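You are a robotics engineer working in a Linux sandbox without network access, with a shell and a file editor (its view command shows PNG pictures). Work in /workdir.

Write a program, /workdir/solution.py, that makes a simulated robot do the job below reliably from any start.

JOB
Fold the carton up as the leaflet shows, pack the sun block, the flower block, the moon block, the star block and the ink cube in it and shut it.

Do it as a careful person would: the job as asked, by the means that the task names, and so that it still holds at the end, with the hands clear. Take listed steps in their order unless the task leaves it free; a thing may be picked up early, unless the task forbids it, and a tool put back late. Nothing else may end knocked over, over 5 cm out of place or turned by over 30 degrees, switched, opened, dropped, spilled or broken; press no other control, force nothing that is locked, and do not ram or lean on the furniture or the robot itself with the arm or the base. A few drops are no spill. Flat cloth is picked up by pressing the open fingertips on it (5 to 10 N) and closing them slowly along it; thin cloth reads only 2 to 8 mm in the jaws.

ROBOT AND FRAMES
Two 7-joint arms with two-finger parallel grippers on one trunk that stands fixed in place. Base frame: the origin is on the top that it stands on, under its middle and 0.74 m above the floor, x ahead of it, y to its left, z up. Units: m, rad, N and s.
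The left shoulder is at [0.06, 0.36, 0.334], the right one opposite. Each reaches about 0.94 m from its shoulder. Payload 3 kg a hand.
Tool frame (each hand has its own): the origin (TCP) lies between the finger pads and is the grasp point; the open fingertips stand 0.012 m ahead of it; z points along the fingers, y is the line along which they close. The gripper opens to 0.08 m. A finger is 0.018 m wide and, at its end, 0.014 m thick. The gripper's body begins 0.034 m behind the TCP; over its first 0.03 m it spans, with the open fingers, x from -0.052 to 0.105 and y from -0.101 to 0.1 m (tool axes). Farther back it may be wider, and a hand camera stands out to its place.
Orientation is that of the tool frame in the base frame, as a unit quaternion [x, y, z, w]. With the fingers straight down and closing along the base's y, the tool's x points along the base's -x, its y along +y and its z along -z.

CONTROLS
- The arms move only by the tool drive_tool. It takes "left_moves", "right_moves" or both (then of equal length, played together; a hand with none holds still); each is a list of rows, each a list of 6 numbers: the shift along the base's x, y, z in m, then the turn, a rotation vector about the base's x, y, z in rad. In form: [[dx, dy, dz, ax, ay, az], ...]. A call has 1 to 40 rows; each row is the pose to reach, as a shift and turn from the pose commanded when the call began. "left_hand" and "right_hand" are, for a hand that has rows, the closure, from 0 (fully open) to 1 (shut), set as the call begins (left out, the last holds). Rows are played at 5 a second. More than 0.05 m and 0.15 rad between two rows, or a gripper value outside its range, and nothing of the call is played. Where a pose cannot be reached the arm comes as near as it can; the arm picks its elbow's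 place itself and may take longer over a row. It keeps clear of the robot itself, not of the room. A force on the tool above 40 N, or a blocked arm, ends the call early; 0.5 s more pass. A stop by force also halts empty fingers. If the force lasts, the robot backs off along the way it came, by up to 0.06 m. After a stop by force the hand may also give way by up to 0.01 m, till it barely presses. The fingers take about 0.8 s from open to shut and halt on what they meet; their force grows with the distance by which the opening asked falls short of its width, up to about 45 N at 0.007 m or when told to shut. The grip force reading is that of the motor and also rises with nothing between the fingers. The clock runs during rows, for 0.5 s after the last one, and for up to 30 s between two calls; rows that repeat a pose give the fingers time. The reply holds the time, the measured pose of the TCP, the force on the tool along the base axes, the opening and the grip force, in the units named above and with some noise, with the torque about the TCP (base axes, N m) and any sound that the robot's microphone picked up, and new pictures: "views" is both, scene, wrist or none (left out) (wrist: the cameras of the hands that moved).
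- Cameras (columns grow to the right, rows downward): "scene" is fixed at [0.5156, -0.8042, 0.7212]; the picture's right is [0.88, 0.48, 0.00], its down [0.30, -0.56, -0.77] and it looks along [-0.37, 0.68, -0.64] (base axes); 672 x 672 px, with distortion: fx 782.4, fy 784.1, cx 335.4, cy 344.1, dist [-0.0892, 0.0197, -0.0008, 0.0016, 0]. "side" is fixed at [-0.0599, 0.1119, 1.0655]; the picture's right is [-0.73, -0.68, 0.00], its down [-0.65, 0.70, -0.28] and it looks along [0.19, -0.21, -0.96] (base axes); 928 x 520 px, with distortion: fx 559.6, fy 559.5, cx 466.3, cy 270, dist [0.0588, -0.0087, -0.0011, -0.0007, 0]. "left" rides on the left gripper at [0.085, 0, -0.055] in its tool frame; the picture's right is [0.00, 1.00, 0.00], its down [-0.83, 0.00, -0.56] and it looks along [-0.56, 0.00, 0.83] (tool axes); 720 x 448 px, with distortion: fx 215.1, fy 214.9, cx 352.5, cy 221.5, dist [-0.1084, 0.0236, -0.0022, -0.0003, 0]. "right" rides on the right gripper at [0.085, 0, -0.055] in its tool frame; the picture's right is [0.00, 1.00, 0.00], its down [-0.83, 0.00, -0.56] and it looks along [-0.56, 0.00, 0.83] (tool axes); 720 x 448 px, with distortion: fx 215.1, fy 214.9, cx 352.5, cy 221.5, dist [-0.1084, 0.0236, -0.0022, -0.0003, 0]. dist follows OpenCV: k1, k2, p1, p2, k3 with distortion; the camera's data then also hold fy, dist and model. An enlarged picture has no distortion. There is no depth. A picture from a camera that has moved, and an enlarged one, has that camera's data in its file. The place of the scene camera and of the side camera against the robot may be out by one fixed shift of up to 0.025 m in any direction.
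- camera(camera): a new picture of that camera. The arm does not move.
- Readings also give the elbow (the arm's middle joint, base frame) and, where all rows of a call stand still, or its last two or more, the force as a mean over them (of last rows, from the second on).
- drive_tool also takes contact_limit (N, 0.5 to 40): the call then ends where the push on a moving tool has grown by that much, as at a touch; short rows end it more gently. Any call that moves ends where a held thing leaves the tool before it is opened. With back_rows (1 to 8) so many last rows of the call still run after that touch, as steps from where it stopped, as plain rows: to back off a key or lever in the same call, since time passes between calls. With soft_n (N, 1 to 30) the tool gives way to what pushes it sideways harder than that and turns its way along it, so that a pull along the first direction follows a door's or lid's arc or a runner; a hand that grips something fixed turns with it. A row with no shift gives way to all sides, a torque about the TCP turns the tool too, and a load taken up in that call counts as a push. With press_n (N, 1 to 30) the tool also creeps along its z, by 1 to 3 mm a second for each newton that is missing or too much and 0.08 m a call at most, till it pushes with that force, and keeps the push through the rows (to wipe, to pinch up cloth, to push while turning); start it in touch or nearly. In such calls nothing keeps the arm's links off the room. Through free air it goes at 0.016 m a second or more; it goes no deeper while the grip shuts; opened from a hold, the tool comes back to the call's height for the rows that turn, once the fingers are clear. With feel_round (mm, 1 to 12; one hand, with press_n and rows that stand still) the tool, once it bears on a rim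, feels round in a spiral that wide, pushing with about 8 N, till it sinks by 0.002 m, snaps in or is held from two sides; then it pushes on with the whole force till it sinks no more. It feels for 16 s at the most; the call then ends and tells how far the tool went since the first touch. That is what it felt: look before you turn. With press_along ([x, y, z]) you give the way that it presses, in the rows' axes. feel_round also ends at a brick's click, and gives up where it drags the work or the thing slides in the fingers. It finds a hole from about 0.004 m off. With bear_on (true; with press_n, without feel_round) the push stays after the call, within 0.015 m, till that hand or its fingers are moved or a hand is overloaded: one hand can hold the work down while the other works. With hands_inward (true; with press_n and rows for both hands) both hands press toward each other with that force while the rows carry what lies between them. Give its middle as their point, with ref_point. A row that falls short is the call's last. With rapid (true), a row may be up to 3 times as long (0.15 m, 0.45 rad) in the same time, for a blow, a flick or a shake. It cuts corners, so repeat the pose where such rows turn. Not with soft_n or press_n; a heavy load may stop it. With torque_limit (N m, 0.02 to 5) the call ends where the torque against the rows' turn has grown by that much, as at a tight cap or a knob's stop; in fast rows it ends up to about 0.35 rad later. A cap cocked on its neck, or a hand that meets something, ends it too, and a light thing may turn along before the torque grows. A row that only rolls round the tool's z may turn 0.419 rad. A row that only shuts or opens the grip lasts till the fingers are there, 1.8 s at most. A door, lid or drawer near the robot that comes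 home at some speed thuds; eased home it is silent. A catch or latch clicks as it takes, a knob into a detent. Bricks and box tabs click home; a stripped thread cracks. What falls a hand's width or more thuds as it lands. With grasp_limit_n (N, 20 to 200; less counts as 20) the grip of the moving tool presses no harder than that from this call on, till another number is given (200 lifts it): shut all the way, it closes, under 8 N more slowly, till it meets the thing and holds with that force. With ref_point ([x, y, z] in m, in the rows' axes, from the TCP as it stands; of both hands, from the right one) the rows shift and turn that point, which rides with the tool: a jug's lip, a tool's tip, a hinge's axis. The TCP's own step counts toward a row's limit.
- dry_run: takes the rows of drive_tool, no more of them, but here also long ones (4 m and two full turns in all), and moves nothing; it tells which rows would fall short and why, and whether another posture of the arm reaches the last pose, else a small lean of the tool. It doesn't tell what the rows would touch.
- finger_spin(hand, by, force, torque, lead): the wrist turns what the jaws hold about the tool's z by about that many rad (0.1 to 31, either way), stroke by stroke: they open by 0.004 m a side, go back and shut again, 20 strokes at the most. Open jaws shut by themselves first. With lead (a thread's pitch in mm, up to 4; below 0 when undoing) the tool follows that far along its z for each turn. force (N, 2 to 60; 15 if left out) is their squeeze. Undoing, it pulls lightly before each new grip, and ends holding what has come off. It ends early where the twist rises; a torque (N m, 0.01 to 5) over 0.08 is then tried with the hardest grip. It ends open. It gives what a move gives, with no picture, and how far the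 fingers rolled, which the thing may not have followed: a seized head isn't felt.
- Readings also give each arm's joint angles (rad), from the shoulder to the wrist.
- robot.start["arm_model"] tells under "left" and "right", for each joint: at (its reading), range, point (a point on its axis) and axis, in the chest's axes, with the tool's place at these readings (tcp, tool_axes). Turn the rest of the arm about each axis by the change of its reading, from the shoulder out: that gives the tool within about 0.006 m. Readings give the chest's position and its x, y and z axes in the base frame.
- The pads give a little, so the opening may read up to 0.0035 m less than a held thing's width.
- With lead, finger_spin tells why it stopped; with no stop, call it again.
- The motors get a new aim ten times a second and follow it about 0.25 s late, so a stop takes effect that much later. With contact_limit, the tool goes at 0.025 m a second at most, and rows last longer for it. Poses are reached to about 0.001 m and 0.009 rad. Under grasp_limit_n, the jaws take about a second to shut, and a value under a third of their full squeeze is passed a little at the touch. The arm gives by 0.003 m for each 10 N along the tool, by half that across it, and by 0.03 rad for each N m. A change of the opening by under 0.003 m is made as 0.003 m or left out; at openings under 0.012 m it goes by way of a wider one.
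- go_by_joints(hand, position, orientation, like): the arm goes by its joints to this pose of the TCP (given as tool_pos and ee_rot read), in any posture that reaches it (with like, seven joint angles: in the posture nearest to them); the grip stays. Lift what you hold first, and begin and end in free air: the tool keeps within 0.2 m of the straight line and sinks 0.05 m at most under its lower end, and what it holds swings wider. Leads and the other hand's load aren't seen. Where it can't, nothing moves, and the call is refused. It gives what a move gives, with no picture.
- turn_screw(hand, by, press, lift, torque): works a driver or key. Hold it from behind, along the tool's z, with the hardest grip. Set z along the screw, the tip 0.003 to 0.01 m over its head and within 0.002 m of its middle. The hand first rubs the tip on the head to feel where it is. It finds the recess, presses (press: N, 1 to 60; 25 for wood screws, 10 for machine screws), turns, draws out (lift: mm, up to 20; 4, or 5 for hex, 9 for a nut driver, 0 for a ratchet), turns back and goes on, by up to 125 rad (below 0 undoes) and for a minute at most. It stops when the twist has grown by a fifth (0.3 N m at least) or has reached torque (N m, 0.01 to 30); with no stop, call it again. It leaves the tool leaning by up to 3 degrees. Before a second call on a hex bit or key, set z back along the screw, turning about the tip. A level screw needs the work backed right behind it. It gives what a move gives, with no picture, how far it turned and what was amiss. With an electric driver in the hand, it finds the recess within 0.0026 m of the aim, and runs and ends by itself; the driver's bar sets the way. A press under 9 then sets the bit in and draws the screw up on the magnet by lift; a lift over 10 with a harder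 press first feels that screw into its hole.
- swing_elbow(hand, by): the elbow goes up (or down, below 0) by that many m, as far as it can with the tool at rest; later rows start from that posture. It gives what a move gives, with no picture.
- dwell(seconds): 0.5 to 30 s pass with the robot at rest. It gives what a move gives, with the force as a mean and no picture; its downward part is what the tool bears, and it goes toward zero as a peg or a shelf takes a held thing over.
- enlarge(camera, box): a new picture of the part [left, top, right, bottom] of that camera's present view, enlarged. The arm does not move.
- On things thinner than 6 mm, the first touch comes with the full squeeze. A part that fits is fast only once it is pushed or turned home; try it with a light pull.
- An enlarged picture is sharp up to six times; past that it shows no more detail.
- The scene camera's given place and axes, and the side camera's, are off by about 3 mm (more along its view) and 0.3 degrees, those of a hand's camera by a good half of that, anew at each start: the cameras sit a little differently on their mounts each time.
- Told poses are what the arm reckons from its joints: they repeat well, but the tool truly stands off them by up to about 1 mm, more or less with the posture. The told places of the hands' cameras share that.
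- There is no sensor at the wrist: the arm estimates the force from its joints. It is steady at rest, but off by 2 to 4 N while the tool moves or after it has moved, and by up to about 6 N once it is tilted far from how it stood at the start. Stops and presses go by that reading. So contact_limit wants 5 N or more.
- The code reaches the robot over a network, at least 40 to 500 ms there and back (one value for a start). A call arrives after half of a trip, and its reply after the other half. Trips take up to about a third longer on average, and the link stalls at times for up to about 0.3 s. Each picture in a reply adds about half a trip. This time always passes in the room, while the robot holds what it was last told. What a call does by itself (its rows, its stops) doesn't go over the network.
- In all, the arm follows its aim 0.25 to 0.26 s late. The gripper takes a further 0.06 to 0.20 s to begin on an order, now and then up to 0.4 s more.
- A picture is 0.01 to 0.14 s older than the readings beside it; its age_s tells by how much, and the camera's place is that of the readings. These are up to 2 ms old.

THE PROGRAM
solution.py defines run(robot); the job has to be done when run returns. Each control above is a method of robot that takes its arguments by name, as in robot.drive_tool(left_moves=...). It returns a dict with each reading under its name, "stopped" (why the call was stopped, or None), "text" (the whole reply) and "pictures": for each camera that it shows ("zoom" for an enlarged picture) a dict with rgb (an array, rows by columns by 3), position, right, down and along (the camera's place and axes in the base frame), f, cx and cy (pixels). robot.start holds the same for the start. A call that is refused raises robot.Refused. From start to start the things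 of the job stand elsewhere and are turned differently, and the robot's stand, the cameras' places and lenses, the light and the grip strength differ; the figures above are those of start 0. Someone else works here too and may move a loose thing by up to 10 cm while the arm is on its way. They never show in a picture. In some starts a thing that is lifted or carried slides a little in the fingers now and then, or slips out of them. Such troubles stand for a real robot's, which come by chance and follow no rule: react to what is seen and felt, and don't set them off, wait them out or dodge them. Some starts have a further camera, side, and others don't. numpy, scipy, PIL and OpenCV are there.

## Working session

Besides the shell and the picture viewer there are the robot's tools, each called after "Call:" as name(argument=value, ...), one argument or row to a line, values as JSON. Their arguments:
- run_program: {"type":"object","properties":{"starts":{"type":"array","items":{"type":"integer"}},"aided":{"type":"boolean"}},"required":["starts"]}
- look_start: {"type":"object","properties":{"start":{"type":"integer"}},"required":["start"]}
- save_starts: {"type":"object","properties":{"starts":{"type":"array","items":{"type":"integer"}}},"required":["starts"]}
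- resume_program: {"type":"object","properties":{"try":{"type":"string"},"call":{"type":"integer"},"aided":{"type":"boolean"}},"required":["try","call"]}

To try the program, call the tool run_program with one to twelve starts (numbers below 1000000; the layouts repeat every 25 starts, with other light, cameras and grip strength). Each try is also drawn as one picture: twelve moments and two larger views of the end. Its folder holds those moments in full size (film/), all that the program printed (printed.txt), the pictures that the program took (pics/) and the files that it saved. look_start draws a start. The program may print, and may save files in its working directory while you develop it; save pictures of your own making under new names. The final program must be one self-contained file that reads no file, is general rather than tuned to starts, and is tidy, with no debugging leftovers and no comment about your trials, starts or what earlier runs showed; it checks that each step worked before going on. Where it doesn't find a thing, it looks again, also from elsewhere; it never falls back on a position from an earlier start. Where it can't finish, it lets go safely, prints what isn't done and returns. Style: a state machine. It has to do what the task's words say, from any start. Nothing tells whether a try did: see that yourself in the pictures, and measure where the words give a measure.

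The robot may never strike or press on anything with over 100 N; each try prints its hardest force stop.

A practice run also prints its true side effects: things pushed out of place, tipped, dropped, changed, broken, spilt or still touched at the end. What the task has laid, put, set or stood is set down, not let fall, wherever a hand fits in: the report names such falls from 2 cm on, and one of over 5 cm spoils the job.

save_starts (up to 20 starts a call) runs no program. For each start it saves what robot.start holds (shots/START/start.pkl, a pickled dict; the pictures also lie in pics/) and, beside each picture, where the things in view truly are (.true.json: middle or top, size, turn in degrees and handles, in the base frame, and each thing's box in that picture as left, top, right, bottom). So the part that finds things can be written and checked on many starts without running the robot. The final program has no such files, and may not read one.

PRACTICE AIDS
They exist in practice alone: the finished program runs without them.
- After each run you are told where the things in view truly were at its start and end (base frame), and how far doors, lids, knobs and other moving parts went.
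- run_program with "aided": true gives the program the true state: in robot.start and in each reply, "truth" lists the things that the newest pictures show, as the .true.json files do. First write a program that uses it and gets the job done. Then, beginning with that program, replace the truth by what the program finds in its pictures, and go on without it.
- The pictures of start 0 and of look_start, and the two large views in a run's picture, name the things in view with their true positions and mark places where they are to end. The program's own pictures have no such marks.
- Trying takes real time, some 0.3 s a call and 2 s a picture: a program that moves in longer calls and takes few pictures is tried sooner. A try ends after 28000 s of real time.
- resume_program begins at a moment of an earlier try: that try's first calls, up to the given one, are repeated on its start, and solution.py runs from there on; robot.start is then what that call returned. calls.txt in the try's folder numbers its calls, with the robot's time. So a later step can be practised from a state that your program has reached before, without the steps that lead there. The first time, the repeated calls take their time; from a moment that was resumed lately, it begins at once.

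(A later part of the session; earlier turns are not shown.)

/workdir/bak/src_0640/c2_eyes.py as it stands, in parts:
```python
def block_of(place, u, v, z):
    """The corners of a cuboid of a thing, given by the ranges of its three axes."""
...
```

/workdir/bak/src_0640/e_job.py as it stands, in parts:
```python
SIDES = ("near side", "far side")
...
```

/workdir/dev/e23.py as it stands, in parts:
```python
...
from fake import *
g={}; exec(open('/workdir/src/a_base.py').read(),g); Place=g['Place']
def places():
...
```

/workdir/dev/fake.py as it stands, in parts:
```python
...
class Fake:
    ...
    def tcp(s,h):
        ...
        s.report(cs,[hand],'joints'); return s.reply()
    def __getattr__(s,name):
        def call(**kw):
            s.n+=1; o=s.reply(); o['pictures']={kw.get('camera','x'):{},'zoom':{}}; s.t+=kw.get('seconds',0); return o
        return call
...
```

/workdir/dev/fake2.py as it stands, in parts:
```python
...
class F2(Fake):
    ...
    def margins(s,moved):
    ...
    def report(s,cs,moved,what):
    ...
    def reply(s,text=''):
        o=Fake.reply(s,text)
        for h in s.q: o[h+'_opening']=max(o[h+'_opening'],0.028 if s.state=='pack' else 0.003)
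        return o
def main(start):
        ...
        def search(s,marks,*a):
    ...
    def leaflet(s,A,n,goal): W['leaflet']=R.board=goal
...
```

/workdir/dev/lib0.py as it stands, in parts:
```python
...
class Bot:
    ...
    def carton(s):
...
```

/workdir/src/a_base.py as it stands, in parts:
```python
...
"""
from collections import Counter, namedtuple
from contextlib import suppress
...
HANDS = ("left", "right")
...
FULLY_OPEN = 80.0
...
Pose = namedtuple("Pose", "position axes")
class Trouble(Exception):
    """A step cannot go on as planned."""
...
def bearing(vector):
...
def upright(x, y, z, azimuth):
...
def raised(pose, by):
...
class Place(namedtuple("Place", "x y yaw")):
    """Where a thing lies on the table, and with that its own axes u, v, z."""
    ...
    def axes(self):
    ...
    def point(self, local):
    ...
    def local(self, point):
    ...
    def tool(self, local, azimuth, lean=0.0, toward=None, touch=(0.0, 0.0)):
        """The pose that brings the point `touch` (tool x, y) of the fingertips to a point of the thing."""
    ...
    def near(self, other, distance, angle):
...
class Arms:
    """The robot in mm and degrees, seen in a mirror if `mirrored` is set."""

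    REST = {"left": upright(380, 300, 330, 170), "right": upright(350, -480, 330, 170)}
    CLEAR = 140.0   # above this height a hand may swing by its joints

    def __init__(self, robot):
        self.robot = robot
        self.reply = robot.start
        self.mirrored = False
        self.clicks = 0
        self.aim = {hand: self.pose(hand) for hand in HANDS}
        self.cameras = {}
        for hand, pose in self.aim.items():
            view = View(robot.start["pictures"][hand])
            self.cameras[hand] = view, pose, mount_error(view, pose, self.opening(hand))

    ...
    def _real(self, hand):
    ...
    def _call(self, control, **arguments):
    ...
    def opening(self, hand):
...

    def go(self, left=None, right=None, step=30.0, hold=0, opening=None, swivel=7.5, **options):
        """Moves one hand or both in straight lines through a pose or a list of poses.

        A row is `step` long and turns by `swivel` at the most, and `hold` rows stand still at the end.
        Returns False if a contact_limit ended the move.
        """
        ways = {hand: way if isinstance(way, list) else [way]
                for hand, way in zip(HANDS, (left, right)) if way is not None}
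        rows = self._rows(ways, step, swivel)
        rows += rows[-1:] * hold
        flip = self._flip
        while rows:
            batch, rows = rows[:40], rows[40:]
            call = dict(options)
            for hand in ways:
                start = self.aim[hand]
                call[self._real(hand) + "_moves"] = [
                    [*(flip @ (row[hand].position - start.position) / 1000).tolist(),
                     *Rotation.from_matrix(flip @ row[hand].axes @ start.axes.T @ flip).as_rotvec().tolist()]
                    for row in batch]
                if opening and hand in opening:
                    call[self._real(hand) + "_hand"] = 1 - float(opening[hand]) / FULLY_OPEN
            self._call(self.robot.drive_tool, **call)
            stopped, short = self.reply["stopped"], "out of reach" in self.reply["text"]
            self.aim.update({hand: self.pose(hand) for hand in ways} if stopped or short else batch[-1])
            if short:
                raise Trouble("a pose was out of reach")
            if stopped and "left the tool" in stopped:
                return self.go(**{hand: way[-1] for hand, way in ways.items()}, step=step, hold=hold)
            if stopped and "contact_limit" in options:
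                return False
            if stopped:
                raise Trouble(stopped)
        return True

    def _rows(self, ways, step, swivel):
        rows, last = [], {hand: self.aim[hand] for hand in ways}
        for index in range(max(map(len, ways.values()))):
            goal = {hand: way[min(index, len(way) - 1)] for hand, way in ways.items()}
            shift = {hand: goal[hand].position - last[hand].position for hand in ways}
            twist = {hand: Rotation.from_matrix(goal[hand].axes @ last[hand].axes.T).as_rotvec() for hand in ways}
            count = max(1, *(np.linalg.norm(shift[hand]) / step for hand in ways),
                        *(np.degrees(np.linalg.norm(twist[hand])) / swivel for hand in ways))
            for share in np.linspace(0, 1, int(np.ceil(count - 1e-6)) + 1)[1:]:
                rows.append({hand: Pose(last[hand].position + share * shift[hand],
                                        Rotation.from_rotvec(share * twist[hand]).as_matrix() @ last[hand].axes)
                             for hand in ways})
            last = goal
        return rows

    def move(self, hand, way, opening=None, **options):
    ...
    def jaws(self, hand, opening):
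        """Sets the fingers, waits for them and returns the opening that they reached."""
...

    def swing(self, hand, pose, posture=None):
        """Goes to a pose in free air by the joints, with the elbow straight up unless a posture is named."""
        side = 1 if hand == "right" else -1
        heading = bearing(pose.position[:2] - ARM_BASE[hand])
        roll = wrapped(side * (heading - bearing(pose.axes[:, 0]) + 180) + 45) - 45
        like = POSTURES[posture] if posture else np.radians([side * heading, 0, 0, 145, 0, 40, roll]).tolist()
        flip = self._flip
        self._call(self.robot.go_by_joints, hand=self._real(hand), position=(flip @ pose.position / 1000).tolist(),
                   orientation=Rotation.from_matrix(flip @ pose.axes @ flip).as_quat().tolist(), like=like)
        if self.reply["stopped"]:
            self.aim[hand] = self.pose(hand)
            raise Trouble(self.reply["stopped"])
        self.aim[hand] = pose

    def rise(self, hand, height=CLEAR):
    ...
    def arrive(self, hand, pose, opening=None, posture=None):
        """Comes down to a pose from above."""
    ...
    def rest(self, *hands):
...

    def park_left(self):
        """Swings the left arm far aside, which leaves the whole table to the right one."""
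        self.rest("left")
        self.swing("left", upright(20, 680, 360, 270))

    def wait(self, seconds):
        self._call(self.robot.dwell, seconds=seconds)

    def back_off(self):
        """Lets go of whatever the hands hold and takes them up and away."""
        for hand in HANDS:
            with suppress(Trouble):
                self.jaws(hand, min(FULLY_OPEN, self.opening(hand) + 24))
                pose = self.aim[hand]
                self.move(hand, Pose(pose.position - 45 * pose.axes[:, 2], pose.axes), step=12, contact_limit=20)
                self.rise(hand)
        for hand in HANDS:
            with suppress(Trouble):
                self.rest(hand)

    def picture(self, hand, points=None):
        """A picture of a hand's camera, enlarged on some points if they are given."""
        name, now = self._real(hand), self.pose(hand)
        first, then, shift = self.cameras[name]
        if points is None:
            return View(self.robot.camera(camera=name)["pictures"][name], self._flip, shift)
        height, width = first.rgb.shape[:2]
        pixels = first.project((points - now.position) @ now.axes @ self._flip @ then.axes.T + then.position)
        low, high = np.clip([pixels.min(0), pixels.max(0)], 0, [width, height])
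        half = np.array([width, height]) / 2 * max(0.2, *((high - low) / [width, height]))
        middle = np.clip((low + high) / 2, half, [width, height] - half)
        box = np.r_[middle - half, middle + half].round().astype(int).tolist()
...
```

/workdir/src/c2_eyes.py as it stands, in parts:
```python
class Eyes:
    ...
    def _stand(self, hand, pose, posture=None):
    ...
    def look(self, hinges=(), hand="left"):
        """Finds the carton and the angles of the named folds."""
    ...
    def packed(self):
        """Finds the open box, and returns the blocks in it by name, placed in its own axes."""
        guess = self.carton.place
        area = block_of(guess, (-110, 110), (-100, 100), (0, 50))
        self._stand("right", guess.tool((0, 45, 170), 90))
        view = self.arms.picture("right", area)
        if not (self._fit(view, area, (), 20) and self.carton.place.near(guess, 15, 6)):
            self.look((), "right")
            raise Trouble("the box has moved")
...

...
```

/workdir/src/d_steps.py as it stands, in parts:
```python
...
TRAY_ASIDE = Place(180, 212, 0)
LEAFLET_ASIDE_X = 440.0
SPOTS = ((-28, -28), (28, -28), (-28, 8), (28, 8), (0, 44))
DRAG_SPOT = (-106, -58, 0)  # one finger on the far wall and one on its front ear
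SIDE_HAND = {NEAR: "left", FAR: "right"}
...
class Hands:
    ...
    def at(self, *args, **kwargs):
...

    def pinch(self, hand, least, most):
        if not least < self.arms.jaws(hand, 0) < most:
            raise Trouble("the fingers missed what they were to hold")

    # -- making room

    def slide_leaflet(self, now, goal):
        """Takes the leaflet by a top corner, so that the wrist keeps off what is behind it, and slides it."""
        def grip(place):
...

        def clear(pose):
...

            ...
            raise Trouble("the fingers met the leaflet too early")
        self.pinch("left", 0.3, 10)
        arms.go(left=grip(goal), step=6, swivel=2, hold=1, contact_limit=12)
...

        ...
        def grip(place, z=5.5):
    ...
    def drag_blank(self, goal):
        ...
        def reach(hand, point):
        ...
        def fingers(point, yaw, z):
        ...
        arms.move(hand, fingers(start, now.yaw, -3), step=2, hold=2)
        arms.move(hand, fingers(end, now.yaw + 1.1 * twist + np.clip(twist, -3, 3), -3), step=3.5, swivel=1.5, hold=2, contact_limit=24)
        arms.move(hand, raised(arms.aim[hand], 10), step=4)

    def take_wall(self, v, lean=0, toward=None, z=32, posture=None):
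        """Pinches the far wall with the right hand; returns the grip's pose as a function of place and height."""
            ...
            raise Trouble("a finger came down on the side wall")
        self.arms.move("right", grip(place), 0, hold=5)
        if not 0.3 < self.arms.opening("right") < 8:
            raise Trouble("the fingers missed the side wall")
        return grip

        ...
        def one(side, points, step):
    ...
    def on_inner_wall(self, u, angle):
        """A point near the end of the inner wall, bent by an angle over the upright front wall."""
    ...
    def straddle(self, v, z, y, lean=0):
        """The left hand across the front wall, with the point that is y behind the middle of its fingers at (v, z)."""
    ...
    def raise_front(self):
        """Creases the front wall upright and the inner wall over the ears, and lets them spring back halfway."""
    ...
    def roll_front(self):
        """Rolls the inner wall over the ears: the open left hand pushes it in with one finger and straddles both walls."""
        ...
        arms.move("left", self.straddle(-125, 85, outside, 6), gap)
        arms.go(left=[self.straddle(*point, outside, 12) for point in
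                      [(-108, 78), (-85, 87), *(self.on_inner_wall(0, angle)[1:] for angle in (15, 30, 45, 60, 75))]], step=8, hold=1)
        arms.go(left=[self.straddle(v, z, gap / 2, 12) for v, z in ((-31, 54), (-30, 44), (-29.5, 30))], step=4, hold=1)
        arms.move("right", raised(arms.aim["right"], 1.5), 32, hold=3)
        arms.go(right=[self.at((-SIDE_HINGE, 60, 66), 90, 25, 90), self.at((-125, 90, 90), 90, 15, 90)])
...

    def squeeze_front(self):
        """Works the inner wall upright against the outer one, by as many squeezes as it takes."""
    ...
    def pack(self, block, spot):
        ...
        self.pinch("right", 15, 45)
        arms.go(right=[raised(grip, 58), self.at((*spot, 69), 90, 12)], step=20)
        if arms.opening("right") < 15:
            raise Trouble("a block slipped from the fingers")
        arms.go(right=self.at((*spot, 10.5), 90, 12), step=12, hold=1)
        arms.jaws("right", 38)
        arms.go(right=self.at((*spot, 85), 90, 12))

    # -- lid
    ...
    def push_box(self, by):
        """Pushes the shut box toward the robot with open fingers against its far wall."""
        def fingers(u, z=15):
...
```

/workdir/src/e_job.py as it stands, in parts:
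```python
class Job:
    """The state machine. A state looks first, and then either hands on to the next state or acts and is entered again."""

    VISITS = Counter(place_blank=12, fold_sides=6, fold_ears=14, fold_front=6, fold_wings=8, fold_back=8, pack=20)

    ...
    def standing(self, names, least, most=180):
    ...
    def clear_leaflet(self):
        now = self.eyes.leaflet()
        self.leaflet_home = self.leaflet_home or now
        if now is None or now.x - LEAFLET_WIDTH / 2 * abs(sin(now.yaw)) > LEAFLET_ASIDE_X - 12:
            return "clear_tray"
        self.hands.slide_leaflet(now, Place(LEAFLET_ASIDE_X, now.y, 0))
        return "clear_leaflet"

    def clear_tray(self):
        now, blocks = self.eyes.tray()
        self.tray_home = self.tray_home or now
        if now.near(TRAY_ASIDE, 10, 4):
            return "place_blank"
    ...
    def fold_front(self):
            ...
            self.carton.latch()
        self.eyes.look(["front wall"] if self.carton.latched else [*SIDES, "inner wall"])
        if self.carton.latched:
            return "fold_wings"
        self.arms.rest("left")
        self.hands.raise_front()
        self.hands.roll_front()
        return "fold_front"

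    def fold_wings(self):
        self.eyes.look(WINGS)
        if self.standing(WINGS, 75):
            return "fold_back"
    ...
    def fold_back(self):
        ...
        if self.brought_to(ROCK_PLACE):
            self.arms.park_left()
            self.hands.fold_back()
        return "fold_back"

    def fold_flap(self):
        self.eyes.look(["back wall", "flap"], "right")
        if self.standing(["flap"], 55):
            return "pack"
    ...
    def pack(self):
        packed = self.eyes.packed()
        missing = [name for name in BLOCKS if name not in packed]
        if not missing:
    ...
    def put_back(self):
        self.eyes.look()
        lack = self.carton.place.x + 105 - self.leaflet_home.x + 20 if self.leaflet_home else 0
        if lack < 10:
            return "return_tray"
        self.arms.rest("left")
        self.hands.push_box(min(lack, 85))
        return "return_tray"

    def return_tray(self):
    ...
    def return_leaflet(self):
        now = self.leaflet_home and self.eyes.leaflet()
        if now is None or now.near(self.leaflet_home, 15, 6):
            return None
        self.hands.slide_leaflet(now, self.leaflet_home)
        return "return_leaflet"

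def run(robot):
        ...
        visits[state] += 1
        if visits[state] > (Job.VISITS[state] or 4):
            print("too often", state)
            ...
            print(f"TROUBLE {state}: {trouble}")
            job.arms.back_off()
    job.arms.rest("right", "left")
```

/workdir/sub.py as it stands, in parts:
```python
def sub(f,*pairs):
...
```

```bash
cd /workdir; python3 - <<'E'
from sub import sub
s=open('src/a_base.py').read()
i=s.index('    def go(self, left=None'); j=s.index('    def _rows(')
s=s[:i]+'''    def go(self, left=None, right=None, step=30.0, hold=0, opening=None, swivel=7.5, **options):
        """Moves one hand or both in straight lines through a pose or a list of poses.

        A row is `step` long and turns by `swivel` at the most, and `hold` rows stand still at the end.
        Returns False if a contact_limit ended the move.
        """
        ways = {hand: way if isinstance(way, list) else [way]
                for hand, way in zip(HANDS, (left, right)) if way is not None}
        rows = self._rows(ways, step, swivel)
        rows += rows[-1:] * hold
        setbacks = 0
        while rows:
            self._play(rows[:40], opening or {}, options)
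            stopped, short = self.reply["stopped"], re.search(r"out of reach.*?row (\\d+)", self.reply["text"])
            self.aim.update({hand: self.pose(hand) for hand in ways} if stopped or short else rows[:40][-1])
            if any(self.opening(hand) < width / 2 for hand, width in self.held.items()):
                raise Trouble("what was held slipped from the fingers")
            if stopped and "left the tool" not in stopped:
                if "contact_limit" in options:
                    return False
                raise Trouble(stopped)
            if not (stopped or short):
                rows = rows[40:]
                continue
            setbacks += 1
            if setbacks > 2:
                raise Trouble(stopped or "a pose was out of reach")
            if short:
                self.lift_elbows(*ways)
            done = max(0, int((short or re.search(r"row (\\d+)", stopped + " row 1"))[1]) - 1)
            rows = self._rows({hand: [row[hand] for row in rows[done:]] for hand in ways}, step, swivel)
        return True

    def _play(self, rows, opening, options):
        flip, call = self._flip, dict(options)
        for hand in rows[0]:
            start = self.aim[hand]
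            call[self._real(hand) + "_moves"] = [
                [*(flip @ (row[hand].position - start.position) / 1000).tolist(),
                 *Rotation.from_matrix(flip @ row[hand].axes @ start.axes.T @ flip).as_rotvec().tolist()]
                for row in rows]
            if hand in opening:
                call[self._real(hand) + "_hand"] = 1 - float(opening[hand]) / FULLY_OPEN
                self.held.pop(hand, None)
        self._call(self.robot.drive_tool, **call)

'''+s[j:]
i=s.index('    def park_left('); j=s.index('    def picture(')
s=s[:i]+'''    def park_left(self):
        """Swings the left arm far aside, which leaves the whole table to the right one."""
        if self.aim["left"] is not self.PARK:
            self.rest("left")
            self.swing("left", self.PARK)

    def lift_elbows(self, *hands):
        for hand in hands:
            self._call(self.robot.swing_elbow, hand=self._real(hand), by=0.15)

    def wait(self, seconds):
        self._call(self.robot.dwell, seconds=seconds)

    def back_off(self):
        """Lets go of whatever the hands hold and takes them up and away."""
        self.held.clear()
        busy = [hand for hand in HANDS if self.aim[hand].position[2] < 300]
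        for hand in busy:
            with suppress(Trouble):
                self.jaws(hand, min(FULLY_OPEN, self.opening(hand) + 20))
                pose = self.aim[hand]
                self.move(hand, Pose(pose.position - 45 * pose.axes[:, 2], pose.axes), step=12)
                self.rise(hand, 200)
        for hand in busy:
            with suppress(Trouble):
                self.rest(hand)

'''+s[j:]
open('src/a_base.py','w').write(s)
sub('src/a_base.py',
('from collections import Counter','import re\nfrom collections import Counter'),
('''    CLEAR = 140.0 ''','''    PARK = upright(20, 680, 360, 270)
    CLEAR = 140.0 '''),
('        self.clicks = 0\n','        self.clicks = 0\n        self.held = {}      # the width of what each hand holds\n'),
('''    def swing(self''','''    def grasp(self, hand, least, most, pose=None):
        """Shuts the fingers, on the way to a pose if one is given, on something of a width between two limits."""
        self.move(hand, pose or self.aim[hand], 0, hold=5)
        if not least < self.opening(hand) < most:
            raise Trouble("the fingers missed what they were to hold")
        self.held[hand] = self.opening(hand)

    def swing(self'''))
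sub('src/d_steps.py',
('''    def pinch(self, hand, least, most):
        if not least < self.arms.jaws(hand, 0) < most:
            raise Trouble("the fingers missed what they were to hold")

''',''),
('self.pinch(','arms.grasp('),
('''        self.arms.move("right", grip(place), 0, hold=5)
        if not 0.3 < self.arms.opening("right") < 8:
            raise Trouble("the fingers missed the side wall")
''','''        self.arms.grasp("right", 0.5, 8, grip(place))
'''),
('0.3, 10)','0.5, 10)'),('0.3, 8)','0.5, 8)'),
('''        arms.move(hand, fingers(end, now.yaw + 1.1 * twist + np.clip(twist, -3, 3), -3), step=3.5, swivel=1.5, hold=2, contact_limit=24)
''','''        arms.move(hand, fingers(end, now.yaw + 1.1 * twist + np.clip(twist, -3, 3), -3), step=3.5, swivel=1.5, hold=2, contact_limit=24)
        dragged = Place(*arms.aim[hand].position[:2], bearing(arms.aim[hand].axes[:, 1]) + 90)
        self.carton.place = Place(*dragged.point(np.negative(DRAG_SPOT))[:2], dragged.yaw)
'''),
('''        arms.go(left=[self.straddle(*point, outside, 12) for point in
                      [(-108, 78), (-85, 87), *(self.on_inner_wall(0, angle)[1:] for angle in (15, 30, 45, 60, 75))]], step=8, hold=1)
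        arms.go(left=[self.straddle(v, z, gap / 2, 12) for v, z in ((-31, 54), (-30, 44), (-29.5, 30))], step=4, hold=1)
''','''        arms.go(left=[self.straddle(-108, 78, outside, 12), self.straddle(-85, 87, outside, 15)]
                + [self.straddle(*self.on_inner_wall(0, angle)[1:], outside, lean)
                   for angle, lean in ((15, 18), (30, 22), (45, 28), (52, 34))], step=8)

        # The wall is set upright while the inner wall still slopes upward, or that would drag an ear in with it.
        arms.go(left=[self.straddle(v, z, -gap / 2, lean) for v, z, lean in
                      ((-85, 46, 36), (-74.5, 44, 36), (-74, 42, 24), (-74, 38, 12), (-74, 21, 12))], step=4, swivel=4, hold=3)
'''),
('''        arms.go(right=[raised(grip, 58), self.at((*spot, 69), 90, 12)], step=20)
        if arms.opening("right") < 15:
            raise Trouble("a block slipped from the fingers")
        arms.go(right=self.at((*spot, 10.5), 90, 12), step=12, hold=1)
        arms.jaws("right", 38)
        arms.go(right=self.at((*spot, 85), 90, 12))
''','''        arms.go(right=[raised(grip, 26), *(self.at((spot[0], v, z), 90, 12) for v, z in ((-116, 37), (-104, 69), (spot[1], 69)))], step=24)
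        arms.go(right=self.at((*spot, 10.5), 90, 12), step=12, hold=1)
        arms.jaws("right", 38)
        arms.go(right=self.at((*spot, 62), 90, 12))
        arms.lift_elbows("right")
'''),
('SPOTS = ((-28, -28), (28, -28), (-28, 8), (28, 8), (0, 44))','SPOTS = ((-28, -36), (28, -36), (-28, 0), (28, 0), (0, 36), (-28, 38), (28, 38))'),
)
sub('src/c2_eyes.py',
('''        guess = self.carton.place
        area = block_of(guess, (-110, 110), (-100, 100), (0, 50))
        self._stand("right", guess.tool((0, 45, 170), 90))
''','''        if np.linalg.norm(self.carton.place.local(self.arms.aim["right"].position)[:2]) > 150:
            self.look((), "right")
        guess = self.carton.place
        area = block_of(guess, (-110, 110), (-100, 100), (0, 50))
        self.arms.go(right=guess.tool((0, 45, 170), 90))
'''))
sub('src/e_job.py',
('''        self.eyes.look(["front wall"] if self.carton.latched else [*SIDES, "inner wall"])
        if self.carton.latched:
            return "fold_wings"
        self.arms.rest("left")
        self.hands.raise_front()
        self.hands.roll_front()
''','''            return "fold_wings"
        self.eyes.look([*SIDES, "inner wall"] if self.standing(["front wall"], 20) else SIDES)
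        if self.standing(["inner wall"], 70):
            self.hands.retake_front()
        else:
            self.arms.rest("left")
            self.hands.raise_front()
            self.hands.roll_front()
'''),
('''        self.eyes.look(["back wall", "flap"], "right")
''','''        self.arms.park_left()
        self.eyes.look(["back wall", "flap"] if self.standing(["flap"], 45) else ["back wall"], "right")
'''),
('''        packed = self.eyes.packed()
''','''        self.arms.park_left()
        packed = self.eyes.packed()
'''),
('''        lack = self.carton.place.x + 105 - self.leaflet_home.x + 20 if self.leaflet_home else 0
        if lack < 10:
            return "return_tray"
        self.arms.rest("left")
        self.hands.push_box(min(lack, 85))
        return "return_tray"
''','''        if self.carton.place.x < BOX_END_X + 25:
            return "return_tray"
        self.arms.rest("left")
        self.hands.push_box(self.carton.place.x - BOX_END_X)
        return "put_back"
'''),
('''        now = self.leaflet_home and self.eyes.leaflet()
        if now is None or now.near(self.leaflet_home, 15, 6):
            return None
        self.hands.slide_leaflet(now, self.leaflet_home)
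''','''        home = self.leaflet_home
        now = home and self.eyes.leaflet()
        if now is None:
            return None
        overlap = home.local(block_of(self.carton.place, (-85, 85), (-76, 76), (0,)))[:, 0].max() + 10
        goal = Place(*home.point((max(0, overlap), 0, 0))[:2], home.yaw)
        if now.near(goal, 15, 6):
            return None
        self.hands.slide_leaflet(now, goal)
'''),
('''        if visits[state] > (Job.VISITS[state] or 4):''','''        if visits[state] > (Job.VISITS[state] or 4) or visits["trouble"] > 8:'''),
('''            job.arms.back_off()
''','''            visits["trouble"] += 1
            job.arms.back_off()
'''),
('    job.arms.rest("right", "left")\n','    job.arms.back_off()\n'),
('fold_back=8, pack=20','fold_back=8, fold_flap=6, pack=20'))
sub('src/d_steps.py',
('LEAFLET_ASIDE_X = 440.0\n','LEAFLET_ASIDE_X = 440.0\nBOX_END_X = 192.0\n'),
('''    def squeeze_front(self):''','''    def retake_front(self):
        """Straddles a front wall that is rolled in but not latched."""
        self.arms.arrive("left", self.straddle(-64, 75, 0), 70, "roll front")
        self.arms.go(left=self.straddle(-64, 30, 0), step=8, contact_limit=10)
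        self.squeeze_front()

    def squeeze_front(self):'''))
sub('dev/fake.py',('''    def __getattr__(s,name):''','''    def swing_elbow(s,hand,by):
        s.n+=1; M=MY if hand=='left' else np.eye(3); p,R=s.tcp(hand); cs=[s.margins([hand])]
        z=lambda q:fk('right',q)[4][2,3]
        for _ in range(40):
            x=s.q[hand]; N=np.linalg.svd(jac(fk('right',x)))[2][-1]
            y=max((ik('right',M@p,M@R@M,x+k*N)[0] for k in (0.1,-0.1)),key=z)
            if z(y)<z(x)+1e-4: break
            s.q[hand]=y; cs.append(s.margins([hand]))
        s.report(cs,[hand],'elbow'); return s.reply()
    def __getattr__(s,name):'''))
sub('dev/fake2.py',("o[h+'_opening']=max(o[h+'_opening'],0.028 if s.state=='pack' else 0.003)","o[h+'_opening']=max(o[h+'_opening'],0.028 if s.state=='pack' else 0.003)\n        o['heard']=''"))
E
./fk 3 | grep -v "fold_pair\|fold_ears\|raise_front"; python3 tape.py 080_start103 337 | grep -i reach
```

```text
91   r=[298,-168,140] q=[0.1,-0.4,0.8,3.0,0.6,0.5,-1.3] | r lim 12J4@0/2
92  joints r=[350,-480,330] q=[-0.4,-0.8,-0.0,2.8,0.0,1.1,-0.2] | r lim 14J4@0/16
144 roll_front  l=[252,-37,67] q=[1.3,0.3,-0.1,2.5,2.3,0.3,-1.0] | l flip -9@14/15
145 roll_front  l=[252,-61,39] q=[1.3,0.4,-0.0,2.5,1.1,0.1,0.2] | arms 14L8R8@15/19; l flip -10@4/19
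146 roll_front  r=[344,-165,45] q=[0.7,0.2,-0.1,2.7,1.8,0.4,-2.7] | arms 14L8R8@0/4; r flip 6@0/4
147 roll_front  r=[387,-208,103] q=[0.6,-0.0,-0.1,2.8,0.9,0.3,-1.9] | r flip 9@0/4
236   r=[58,209,83] q=[0.8,0.6,0.7,2.2,-0.9,0.4,0.7] | arms 19L2R6@2/7
252 pack  r=[244,-25,23] q=[0.5,0.5,0.2,2.6,-1.3,-0.1,0.2] | r flip 19@4/6
253 pack  r=[244,-25,23] q=[0.5,0.5,0.2,2.6,-1.3,-0.1,0.2] | r flip 19@0/5
274 pack  r=[254,-60,23] q=[0.4,0.4,0.2,2.6,-1.6,-0.1,0.4] | r flip 11@4/6
275 pack  r=[254,-60,23] q=[0.4,0.4,0.2,2.6,-1.6,-0.1,0.4] | r flip 11@0/5
297 shut  l=[359,61,33] q=[0.4,0.4,0.4,2.7,0.3,-0.1,-0.9] | l basket 11@4/6
301 shut  l=[350,93,78] q=[0.1,0.2,0.6,2.8,0.3,-0.0,-0.9] | l basket 10@2/8
end 3 344 calls 614 s
right hand out of reach, approached as far as the arm can: row 1 (row 1: the arm would meet the robot's body; short by 0.021 m and 0.0 rad)
```

```bash
cd /workdir; ./mk; cp -r src bak/src_0750; (for i in $(seq 1 60); do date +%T; free -m | sed -n 2p; ps aux --sort=-rss | head -4 | tail -3 | cut -c1-150; sleep 60; done > /tmp/mon.txt 2>&1 &)
```

```text
ok None
```

Call:
run_program(
  starts=[200,202,204,205,206,209,210,211,212,213,218,223],
  aided=true,
)

```text
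start 200: the program ran to its end; ended at 966 s after 409 calls; force stops 0; side effects: none; picture: runs/083_start200/film.png
truly, at the start (base frame, m): carton middle [0.136, -0.174, 0.002], turned 165.0 degrees; sun block middle [0.053, 0.096, 0.014], turned -85.0 degrees; carton inside top [0.136, -0.175, 0.003], turned 165.0 degrees; flower block middle [0.114, 0.101, 0.014], turned -85.0 degrees; moon block middle [0.236, 0.111, 0.014], turned -85.0 degrees; star block middle [0.296, 0.116, 0.014], turned -85.0 degrees; ink cube middle [0.175, 0.106, 0.014], turned -85.0 degrees; yellow t-shirt middle [0.481, 0.299, 0.036], its own corners (two of the hem, then the upper outer ends) [[0.402, 0.295, 0.005], [0.474, 0.303, 0.005], [0.53, 0.201, 0.005], [0.426, 0.376, 0.005]], the middle of its top edge [0.565, 0.276, 0.009], 20% lying open; blue basket middle [0.478, 0.29, 0.04], turned -90.0 degrees; box folding leaflet middle [0.461, -0.238, 0.133], turned -96.0 degrees
truly, at the end (base frame, m): carton middle [0.193, -0.088, 0.002], turned -170.0 degrees; sun block middle [0.215, -0.048, 0.013], turned -80.0 degrees; carton inside top [0.193, -0.089, 0.003], turned -170.0 degrees; flower block middle [0.159, -0.057, 0.013], turned -80.0 degrees; moon block middle [0.221, -0.084, 0.013], turned 11.0 degrees; star block middle [0.165, -0.093, 0.013], turned 10.0 degrees; ink cube middle [0.199, -0.124, 0.013], turned -80.0 degrees; box folding leaflet middle [0.462, -0.236, 0.133], turned -96.0 degrees; fabric ink pad middle [0.506, -0.622, 0.015], turned -84.0 degrees; folded yellow t-shirt middle [0.163, -0.635, 0.031], turned -89.0 degrees; folded yellow t-shirt middle [0.173, -0.631, 0.01], turned -91.0 degrees; green tray middle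 [0.508, -0.66, 0.008], turned -87.0 degrees; fabric stamp middle [0.51, -0.7, 0.035], turned -90.0 degrees; carton left lid wing middle [0.269, -0.078, 0.034], turned to 92.3 degrees (shut 90.0, open 0.0); carton left side middle [0.274, -0.073, 0.026], turned to 89.4 degrees (shut 90.0, open 0.0); carton left back ear middle [0.259, -0.145, 0.026], turned to 89.4 degrees (shut 90.0, open 0.0)
truly, parts that move: carton left lid wing turns from 90 (shut) to 0 (open) degrees: 0 at the start, 0 to 155.2 on the way, 92.3 at the end; carton inner wall turns from 90 (shut) to 0 (open) degrees: 0 at the start, 0 to 108 on the way, 94.4 at the end; carton wall top turns from 90 (shut) to 0 (open) degrees: -0 at the start, -0.2 to 97.4 on the way, 84.8 at the end; carton left front ear turns from 90 (shut) to 0 (open) degrees: -0 at the start, -1.5 to 144.9 on the way, 89.6 at the end; carton front wall turns from 90 (shut) to 0 (open) degrees: -0 at the start, -0 to 91 on the way, 89.4 at the end; carton left back ear turns from 90 (shut) to 0 (open) degrees: 0 at the start, -2.5 to 141.6 on the way, 89.4 at the end; carton lid flap turns from 90 (shut) to 0 (open) degrees: 0 at the start, 0 to 115.6 on the way, 88.1 at the end; carton lid turns from 90 (shut) to 0 (open) degrees: 0 at the start, -1.9 to 91.3 on the way, 91.3 at the end

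start 202: the program ran to its end; ended at 1039 s after 437 calls; force stops 1, the hardest at 40 N; side effects: none; picture: runs/083_start202/film.png
truly, at the start (base frame, m): carton middle [0.129, -0.153, 0.002], turned -179.0 degrees; sun block middle [0.042, 0.113, 0.014], turned -88.0 degrees; carton inside top [0.129, -0.154, 0.003], turned -179.0 degrees; flower block middle [0.103, 0.115, 0.014], turned -88.0 degrees; moon block middle [0.225, 0.12, 0.014], turned -88.0 degrees; star block middle [0.286, 0.122, 0.014], turned -88.0 degrees; ink cube middle [0.164, 0.118, 0.014], turned -88.0 degrees; yellow t-shirt middle [0.481, 0.3, 0.036], its own corners (two of the hem, then the upper outer ends) [[0.402, 0.295, 0.005], [0.474, 0.303, 0.005], [0.53, 0.201, 0.005], [0.426, 0.376, 0.005]], the middle of its top edge [0.565, 0.277, 0.009], 20% lying open; box folding leaflet middle [0.473, -0.155, 0.133], turned -84.0 degrees; blue basket middle [0.478, 0.29, 0.04], turned -90.0 degrees
truly, at the end (base frame, m): carton middle [0.194, -0.08, 0.002], turned -166.0 degrees; carton inside top [0.194, -0.081, 0.003], turned -166.0 degrees; flower block middle [0.157, -0.053, 0.013], turned -77.0 degrees; moon block middle [0.22, -0.075, 0.013], turned 13.0 degrees; star block middle [0.165, -0.089, 0.013], turned 14.0 degrees; ink cube middle [0.201, -0.117, 0.013], turned -77.0 degrees; box folding leaflet middle [0.477, -0.153, 0.133], turned -83.0 degrees; fabric ink pad middle [0.506, -0.622, 0.015], turned -84.0 degrees; folded yellow t-shirt middle [0.163, -0.635, 0.031], turned -89.0 degrees; folded yellow t-shirt middle [0.173, -0.631, 0.01], turned -91.0 degrees; green tray middle [0.508, -0.66, 0.008], turned -87.0 degrees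; fabric stamp middle [0.51, -0.7, 0.035], turned -90.0 degrees; carton left lid wing middle [0.269, -0.065, 0.035], turned to 92.9 degrees (shut 90.0, open 0.0); carton left back ear middle [0.263, -0.133, 0.026], turned to 89.4 degrees (shut 90.0, open 0.0); carton left side middle [0.273, -0.06, 0.026], turned to 89.8 degrees (shut 90.0, open 0.0); carton lid middle [0.196, -0.087, 0.054], turned to 90.2 degrees (shut 90.0, open 0.0)
truly, parts that move: carton left lid wing turns from 90 (shut) to 0 (open) degrees: 0 at the start, 0 to 156.1 on the way, 92.9 at the end; carton left front ear turns from 90 (shut) to 0 (open) degrees: -0 at the start, -1.1 to 144.4 on the way, 89.6 at the end; carton inner wall turns from 90 (shut) to 0 (open) degrees: 0 at the start, 0 to 106.2 on the way, 90.6 at the end; carton wall top turns from 90 (shut) to 0 (open) degrees: -0 at the start, -0.2 to 98.3 on the way, 88.6 at the end; carton front wall turns from 90 (shut) to 0 (open) degrees: -0 at the start, -0 to 90.6 on the way, 89.4 at the end; carton left side turns from 90 (shut) to 0 (open) degrees: -0 at the start, -0 to 135.2 on the way, 89.8 at the end; carton lid flap turns from 90 (shut) to 0 (open) degrees: 0 at the start, 0 to 116.1 on the way, 89 at the end; carton lid turns from 90 (shut) to 0 (open) degrees: 0 at the start, -1.6 to 90.4 on the way, 90.2 at the end

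start 204: the program ran to its end; ended at 899 s after 442 calls; force stops 0; side effects: order tray was pushed out of place; picture: runs/083_start204/film.png
truly, at the start (base frame, m): carton middle [0.123, -0.158, 0.002], turned 151.0 degrees; sun block middle [0.071, 0.113, 0.014], turned -91.0 degrees; carton inside top [0.122, -0.16, 0.003], turned 151.0 degrees; flower block middle [0.132, 0.112, 0.014], turned -91.0 degrees; moon block middle [0.254, 0.109, 0.014], turned -91.0 degrees; star block middle [0.315, 0.107, 0.014], turned -91.0 degrees; ink cube middle [0.193, 0.11, 0.014], turned -91.0 degrees; box folding leaflet middle [0.423, -0.196, 0.133], turned -90.0 degrees; yellow t-shirt middle [0.481, 0.299, 0.036], its own corners (two of the hem, then the upper outer ends) [[0.402, 0.295, 0.005], [0.474, 0.303, 0.005], [0.53, 0.201, 0.005], [0.426, 0.376, 0.005]], the middle of its top edge [0.565, 0.276, 0.009], 20% lying open; blue basket middle [0.478, 0.29, 0.04], turned -90.0 degrees; carton left front ear middle [0.262, -0.124, 0.002], turned to -0.0 degrees (shut 90.0, open 0.0); carton left side middle [0.216, -0.209, 0.002], turned to -0.0 degrees (shut 90.0, open 0.0); carton inner wall middle [0.195, -0.025, 0.002], turned to 0.0 degrees (shut 90.0, open 0.0); carton left back ear middle [0.17, -0.293, 0.002], turned to 0.0 degrees (shut 90.0, open 0.0); carton wall top middle [0.182, -0.049, 0.002], turned to -0.0 degrees (shut 90.0, open 0.0); carton front wall middle [0.169, -0.074, 0.002], turned to -0.0 degrees (shut 90.0, open 0.0)
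truly, at the end (base frame, m): carton middle [0.281, -0.051, 0.002], turned -165.0 degrees; sun block middle [0.059, 0.212, 0.014], turned -90.0 degrees; carton inside top [0.282, -0.053, 0.003], turned -165.0 degrees; flower block middle [0.12, 0.212, 0.014], turned -90.0 degrees; moon block middle [0.242, 0.212, 0.014], turned -90.0 degrees; star block middle [0.303, 0.212, 0.014], turned -90.0 degrees; ink cube middle [0.181, 0.213, 0.014], turned -90.0 degrees; carton lid flap middle [0.338, -0.263, 0.122], turned to 68.2 degrees (shut 90.0, open 0.0); carton right lid wing middle [0.248, -0.226, 0.083], turned to 88.8 degrees (shut 90.0, open 0.0); carton lid middle [0.325, -0.213, 0.065], turned to 0.2 degrees (shut 90.0, open 0.0); fabric ink pad middle [0.506, -0.622, 0.015], turned -84.0 degrees; folded yellow t-shirt middle [0.163, -0.635, 0.031], turned -89.0 degrees; carton left lid wing middle [0.396, -0.186, 0.082], turned to 93.4 degrees (shut 90.0, open 0.0); folded yellow t-shirt middle [0.173, -0.631, 0.01], turned -91.0 degrees; green tray middle [0.508, -0.66, 0.008], turned -87.0 degrees; fabric stamp middle [0.51, -0.7, 0.035], turned -90.0 degrees
truly, parts that move: carton left front ear turns from 90 (shut) to 0 (open) degrees: -0 at the start, -3 to 145.1 on the way, 89.6 at the end; carton left side turns from 90 (shut) to 0 (open) degrees: -0 at the start, -0 to 136.8 on the way, 89.9 at the end; carton inner wall turns from 90 (shut) to 0 (open) degrees: 0 at the start, 0 to 107 on the way, 93.5 at the end; carton left back ear turns from 90 (shut) to 0 (open) degrees: 0 at the start, -3.1 to 143.9 on the way, 85.2 at the end; carton wall top turns from 90 (shut) to 0 (open) degrees: -0 at the start, -0.2 to 97.4 on the way, 85.6 at the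 end; carton front wall turns from 90 (shut) to 0 (open) degrees: -0 at the start, -0 to 90.5 on the way, 89.4 at the end; carton right front ear turns from 90 (shut) to 0 (open) degrees: -0 at the start, -1 to 148.7 on the way, 89.6 at the end; carton left lid wing turns from 90 (shut) to 0 (open) degrees: 0 at the start, 0 to 156.8 on the way, 93.4 at the end

start 205: the program ran to its end; ended at 1122 s after 475 calls; force stops 1, the hardest at 40 N; side effects: none; picture: runs/083_start205/film.png
truly, at the start (base frame, m): carton middle [0.183, -0.108, 0.002], turned -146.0 degrees; sun block middle [0.022, 0.133, 0.014], turned -85.0 degrees; carton inside top [0.184, -0.109, 0.003], turned -146.0 degrees; flower block middle [0.082, 0.139, 0.014], turned -85.0 degrees; moon block middle [0.204, 0.15, 0.014], turned -85.0 degrees; star block middle [0.264, 0.156, 0.014], turned -85.0 degrees; ink cube middle [0.143, 0.144, 0.014], turned -85.0 degrees; yellow t-shirt middle [0.481, 0.35, 0.036], its own corners (two of the hem, then the upper outer ends) [[0.402, 0.345, 0.005], [0.474, 0.353, 0.005], [0.53, 0.251, 0.005], [0.426, 0.426, 0.005]], the middle of its top edge [0.565, 0.327, 0.009], 20% lying open; blue basket middle [0.478, 0.34, 0.04], turned -90.0 degrees; box folding leaflet middle [0.51, -0.05, 0.133], turned -89.0 degrees
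truly, at the end (base frame, m): carton middle [0.195, -0.07, 0.002], turned -166.0 degrees; sun block middle [0.215, -0.029, 0.013], turned -76.0 degrees; carton inside top [0.196, -0.072, 0.003], turned -166.0 degrees; flower block middle [0.161, -0.042, 0.013], turned -76.0 degrees; moon block middle [0.223, -0.064, 0.013], turned 14.0 degrees; star block middle [0.169, -0.078, 0.013], turned 14.0 degrees; ink cube middle [0.204, -0.107, 0.013], turned -76.0 degrees; box folding leaflet middle [0.512, -0.049, 0.133], turned -89.0 degrees; fabric ink pad middle [0.506, -0.572, 0.015], turned -84.0 degrees; folded yellow t-shirt middle [0.163, -0.585, 0.031], turned -89.0 degrees; folded yellow t-shirt middle [0.173, -0.581, 0.01], turned -91.0 degrees; fabric stamp middle [0.51, -0.65, 0.035], turned -90.0 degrees; green tray middle [0.508, -0.61, 0.008], turned -87.0 degrees; carton left lid wing middle [0.269, -0.056, 0.034], turned to 94.7 degrees (shut 90.0, open 0.0); carton left back ear middle [0.265, -0.123, 0.026], turned to 89.4 degrees (shut 90.0, open 0.0); carton left side middle [0.275, -0.05, 0.026], turned to 89.3 degrees (shut 90.0, open 0.0)
truly, parts that move: carton left back ear turns from 90 (shut) to 0 (open) degrees: 0 at the start, -2.5 to 141.5 on the way, 89.4 at the end; carton left lid wing turns from 90 (shut) to 0 (open) degrees: 0 at the start, 0 to 159.1 on the way, 94.7 at the end; carton left side turns from 90 (shut) to 0 (open) degrees: -0 at the start, -0 to 135.4 on the way, 89.3 at the end; carton lid flap turns from 90 (shut) to 0 (open) degrees: 0 at the start, 0 to 115.6 on the way, 88 at the end; carton left front ear turns from 90 (shut) to 0 (open) degrees: -0 at the start, -1.4 to 143.7 on the way, 89.6 at the end; carton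 front wall turns from 90 (shut) to 0 (open) degrees: -0 at the start, -0 to 90.6 on the way, 89.4 at the end; carton wall top turns from 90 (shut) to 0 (open) degrees: -0 at the start, -0.2 to 98.3 on the way, 88.4 at the end; carton right lid wing turns from 90 (shut) to 0 (open) degrees: 0 at the start, 0 to 149.3 on the way, 88.7 at the end

start 206: the program ran to its end; ended at 1148 s after 428 calls; force stops 0; side effects: none; picture: runs/083_start206/film.png
truly, at the start (base frame, m): carton middle [0.137, -0.119, 0.002], turned 174.0 degrees; sun block middle [0.069, 0.113, 0.014], turned -94.0 degrees; carton inside top [0.137, -0.121, 0.003], turned 174.0 degrees; flower block middle [0.13, 0.109, 0.014], turned -94.0 degrees; moon block middle [0.251, 0.1, 0.014], turned -94.0 degrees; star block middle [0.312, 0.096, 0.014], turned -94.0 degrees; ink cube middle [0.191, 0.104, 0.014], turned -94.0 degrees; box folding leaflet middle [0.421, -0.248, 0.133], turned -88.0 degrees; yellow t-shirt middle [0.481, 0.3, 0.036], its own corners (two of the hem, then the upper outer ends) [[0.402, 0.295, 0.005], [0.474, 0.303, 0.005], [0.53, 0.201, 0.005], [0.426, 0.376, 0.005]], the middle of its top edge [0.565, 0.277, 0.009], 20% lying open; blue basket middle [0.478, 0.29, 0.04], turned -90.0 degrees; carton left side middle [0.242, -0.13, 0.002], turned to -0.0 degrees (shut 90.0, open 0.0); carton left front ear middle [0.252, -0.033, 0.002], turned to -0.0 degrees (shut 90.0, open 0.0)
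truly, at the end (base frame, m): carton middle [0.193, -0.095, 0.002], turned -170.0 degrees; sun block middle [0.216, -0.054, 0.013], turned -81.0 degrees; carton inside top [0.193, -0.096, 0.003], turned -170.0 degrees; flower block middle [0.16, -0.062, 0.013], turned -81.0 degrees; moon block middle [0.222, -0.088, 0.013], turned 10.0 degrees; star block middle [0.167, -0.099, 0.013], turned 10.0 degrees; ink cube middle [0.2, -0.131, 0.013], turned -80.0 degrees; box folding leaflet middle [0.426, -0.244, 0.133], turned -88.0 degrees; fabric ink pad middle [0.506, -0.622, 0.015], turned -84.0 degrees; folded yellow t-shirt middle [0.163, -0.635, 0.031], turned -89.0 degrees; folded yellow t-shirt middle [0.173, -0.631, 0.01], turned -91.0 degrees; green tray middle [0.508, -0.66, 0.008], turned -87.0 degrees; fabric stamp middle [0.51, -0.7, 0.035], turned -90.0 degrees; carton left lid wing middle [0.268, -0.085, 0.034], turned to 93.4 degrees (shut 90.0, open 0.0); carton left side middle [0.273, -0.08, 0.026], turned to 89.7 degrees (shut 90.0, open 0.0); carton left back ear middle [0.258, -0.152, 0.026], turned to 89.4 degrees (shut 90.0, open 0.0)
truly, parts that move: carton left side turns from 90 (shut) to 0 (open) degrees: -0 at the start, -0 to 135.7 on the way, 89.7 at the end; carton left front ear turns from 90 (shut) to 0 (open) degrees: -0 at the start, -1.6 to 145.1 on the way, 89.6 at the end; carton wall top turns from 90 (shut) to 0 (open) degrees: -0 at the start, -0.2 to 97.5 on the way, 83.8 at the end; carton inner wall turns from 90 (shut) to 0 (open) degrees: 0 at the start, 0 to 108.9 on the way, 95.3 at the end; carton front wall turns from 90 (shut) to 0 (open) degrees: -0 at the start, -0 to 90.8 on the way, 89.4 at the end; carton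 left lid wing turns from 90 (shut) to 0 (open) degrees: 0 at the start, 0 to 157.1 on the way, 93.4 at the end; carton lid flap turns from 90 (shut) to 0 (open) degrees: 0 at the start, 0 to 115.4 on the way, 88.3 at the end; carton left back ear turns from 90 (shut) to 0 (open) degrees: 0 at the start, -3.4 to 142.8 on the way, 89.4 at the end

start 209: the program ran to its end; ended at 929 s after 402 calls; force stops 0; side effects: none; picture: runs/083_start209/film.png
truly, at the start (base frame, m): carton middle [0.191, -0.113, 0.002], turned 148.0 degrees; sun block middle [0.041, 0.165, 0.014], turned -97.0 degrees; carton inside top [0.19, -0.115, 0.003], turned 148.0 degrees; flower block middle [0.102, 0.157, 0.014], turned -97.0 degrees; moon block middle [0.223, 0.141, 0.014], turned -97.0 degrees; star block middle [0.283, 0.133, 0.014], turned -97.0 degrees; ink cube middle [0.162, 0.149, 0.014], turned -97.0 degrees; yellow t-shirt middle [0.481, 0.349, 0.036], its own corners (two of the hem, then the upper outer ends) [[0.402, 0.345, 0.005], [0.474, 0.353, 0.005], [0.53, 0.251, 0.005], [0.426, 0.426, 0.005]], the middle of its top edge [0.565, 0.326, 0.009], 20% lying open; blue basket middle [0.478, 0.34, 0.04], turned -90.0 degrees; box folding leaflet middle [0.497, -0.111, 0.133], turned -99.0 degrees
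truly, at the end (base frame, m): carton middle [0.195, -0.068, 0.002], turned -166.0 degrees; sun block middle [0.215, -0.029, 0.013], turned -76.0 degrees; carton inside top [0.196, -0.069, 0.003], turned -166.0 degrees; flower block middle [0.161, -0.041, 0.013], turned -76.0 degrees; moon block middle [0.223, -0.062, 0.013], turned 14.0 degrees; star block middle [0.168, -0.075, 0.013], turned 13.0 degrees; ink cube middle [0.204, -0.104, 0.013], turned -77.0 degrees; box folding leaflet middle [0.5, -0.111, 0.133], turned -99.0 degrees; fabric ink pad middle [0.506, -0.572, 0.015], turned -84.0 degrees; folded yellow t-shirt middle [0.163, -0.585, 0.031], turned -89.0 degrees; folded yellow t-shirt middle [0.173, -0.581, 0.01], turned -91.0 degrees; fabric stamp middle [0.51, -0.65, 0.035], turned -90.0 degrees; green tray middle [0.508, -0.61, 0.008], turned -87.0 degrees; carton left back ear middle [0.264, -0.122, 0.026], turned to 89.4 degrees (shut 90.0, open 0.0); carton left lid wing middle [0.27, -0.054, 0.031], turned to 93.6 degrees (shut 90.0, open 0.0); carton left side middle [0.275, -0.049, 0.026], turned to 89.6 degrees (shut 90.0, open 0.0)
truly, parts that move: carton left front ear turns from 90 (shut) to 0 (open) degrees: -0 at the start, -2.2 to 141.8 on the way, 89.6 at the end; carton inner wall turns from 90 (shut) to 0 (open) degrees: 0 at the start, 0 to 106.2 on the way, 93.3 at the end; carton wall top turns from 90 (shut) to 0 (open) degrees: -0 at the start, -0.2 to 98.2 on the way, 85.8 at the end; carton front wall turns from 90 (shut) to 0 (open) degrees: -0 at the start, -0 to 90.6 on the way, 89.4 at the end; carton right front ear turns from 90 (shut) to 0 (open) degrees: -0 at the start, -0.3 to 151.2 on the way, 89.6 at the end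; carton right side turns from 90 (shut) to 0 (open) degrees: -0 at the start, -0 to 134.5 on the way, 89 at the end; carton left lid wing turns from 90 (shut) to 0 (open) degrees: 0 at the start, 0 to 157.2 on the way, 93.6 at the end; carton left back ear turns from 90 (shut) to 0 (open) degrees: 0 at the start, -2.3 to 142.5 on the way, 89.4 at the end

start 210: the program ran to its end; ended at 1104 s after 447 calls; force stops 0; side effects: none; picture: runs/083_start210/film.png
truly, at the start (base frame, m): carton middle [0.162, -0.109, 0.002], turned -173.0 degrees; sun block middle [0.059, 0.13, 0.014], turned -87.0 degrees; carton inside top [0.162, -0.111, 0.003], turned -173.0 degrees; flower block middle [0.12, 0.133, 0.014], turned -87.0 degrees; moon block middle [0.242, 0.14, 0.014], turned -87.0 degrees; star block middle [0.302, 0.143, 0.014], turned -87.0 degrees; ink cube middle [0.181, 0.137, 0.014], turned -87.0 degrees; box folding leaflet middle [0.496, -0.121, 0.133], turned -83.0 degrees; yellow t-shirt middle [0.481, 0.35, 0.036], its own corners (two of the hem, then the upper outer ends) [[0.402, 0.345, 0.005], [0.474, 0.353, 0.005], [0.53, 0.251, 0.005], [0.426, 0.426, 0.005]], the middle of its top edge [0.565, 0.327, 0.009], 20% lying open; blue basket middle [0.478, 0.34, 0.04], turned -90.0 degrees; carton left side middle [0.267, -0.097, 0.002], turned to -0.0 degrees (shut 90.0, open 0.0); carton left back ear middle [0.278, -0.192, 0.002], turned to 0.0 degrees (shut 90.0, open 0.0); carton left front ear middle [0.255, 0.0, 0.002], turned to -0.0 degrees (shut 90.0, open 0.0); carton left lid wing middle [0.279, -0.287, 0.002], turned to 0.0 degrees (shut 90.0, open 0.0); carton back wall middle [0.173, -0.205, 0.002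], turned to -0.0 degrees (shut 90.0, open 0.0); carton front wall middle [0.15, -0.014, 0.002], turned to -0.0 degrees (shut 90.0, open 0.0)
truly, at the end (base frame, m): carton middle [0.195, -0.067, 0.002], turned -166.0 degrees; sun block middle [0.212, -0.025, 0.013], turned -77.0 degrees; carton inside top [0.196, -0.068, 0.003], turned -166.0 degrees; flower block middle [0.158, -0.039, 0.013], turned -77.0 degrees; moon block middle [0.22, -0.06, 0.013], turned 14.0 degrees; star block middle [0.167, -0.074, 0.013], turned 14.0 degrees; ink cube middle [0.202, -0.102, 0.013], turned -76.0 degrees; box folding leaflet middle [0.498, -0.119, 0.133], turned -83.0 degrees; fabric ink pad middle [0.506, -0.572, 0.015], turned -84.0 degrees; folded yellow t-shirt middle [0.163, -0.585, 0.031], turned -89.0 degrees; folded yellow t-shirt middle [0.173, -0.581, 0.01], turned -91.0 degrees; fabric stamp middle [0.51, -0.65, 0.035], turned -90.0 degrees; green tray middle [0.508, -0.61, 0.008], turned -87.0 degrees; carton left lid wing middle [0.27, -0.052, 0.034], turned to 93.3 degrees (shut 90.0, open 0.0); carton left back ear middle [0.264, -0.12, 0.026], turned to 89.4 degrees (shut 90.0, open 0.0); carton left side middle [0.275, -0.047, 0.026], turned to 89.5 degrees (shut 90.0, open 0.0)
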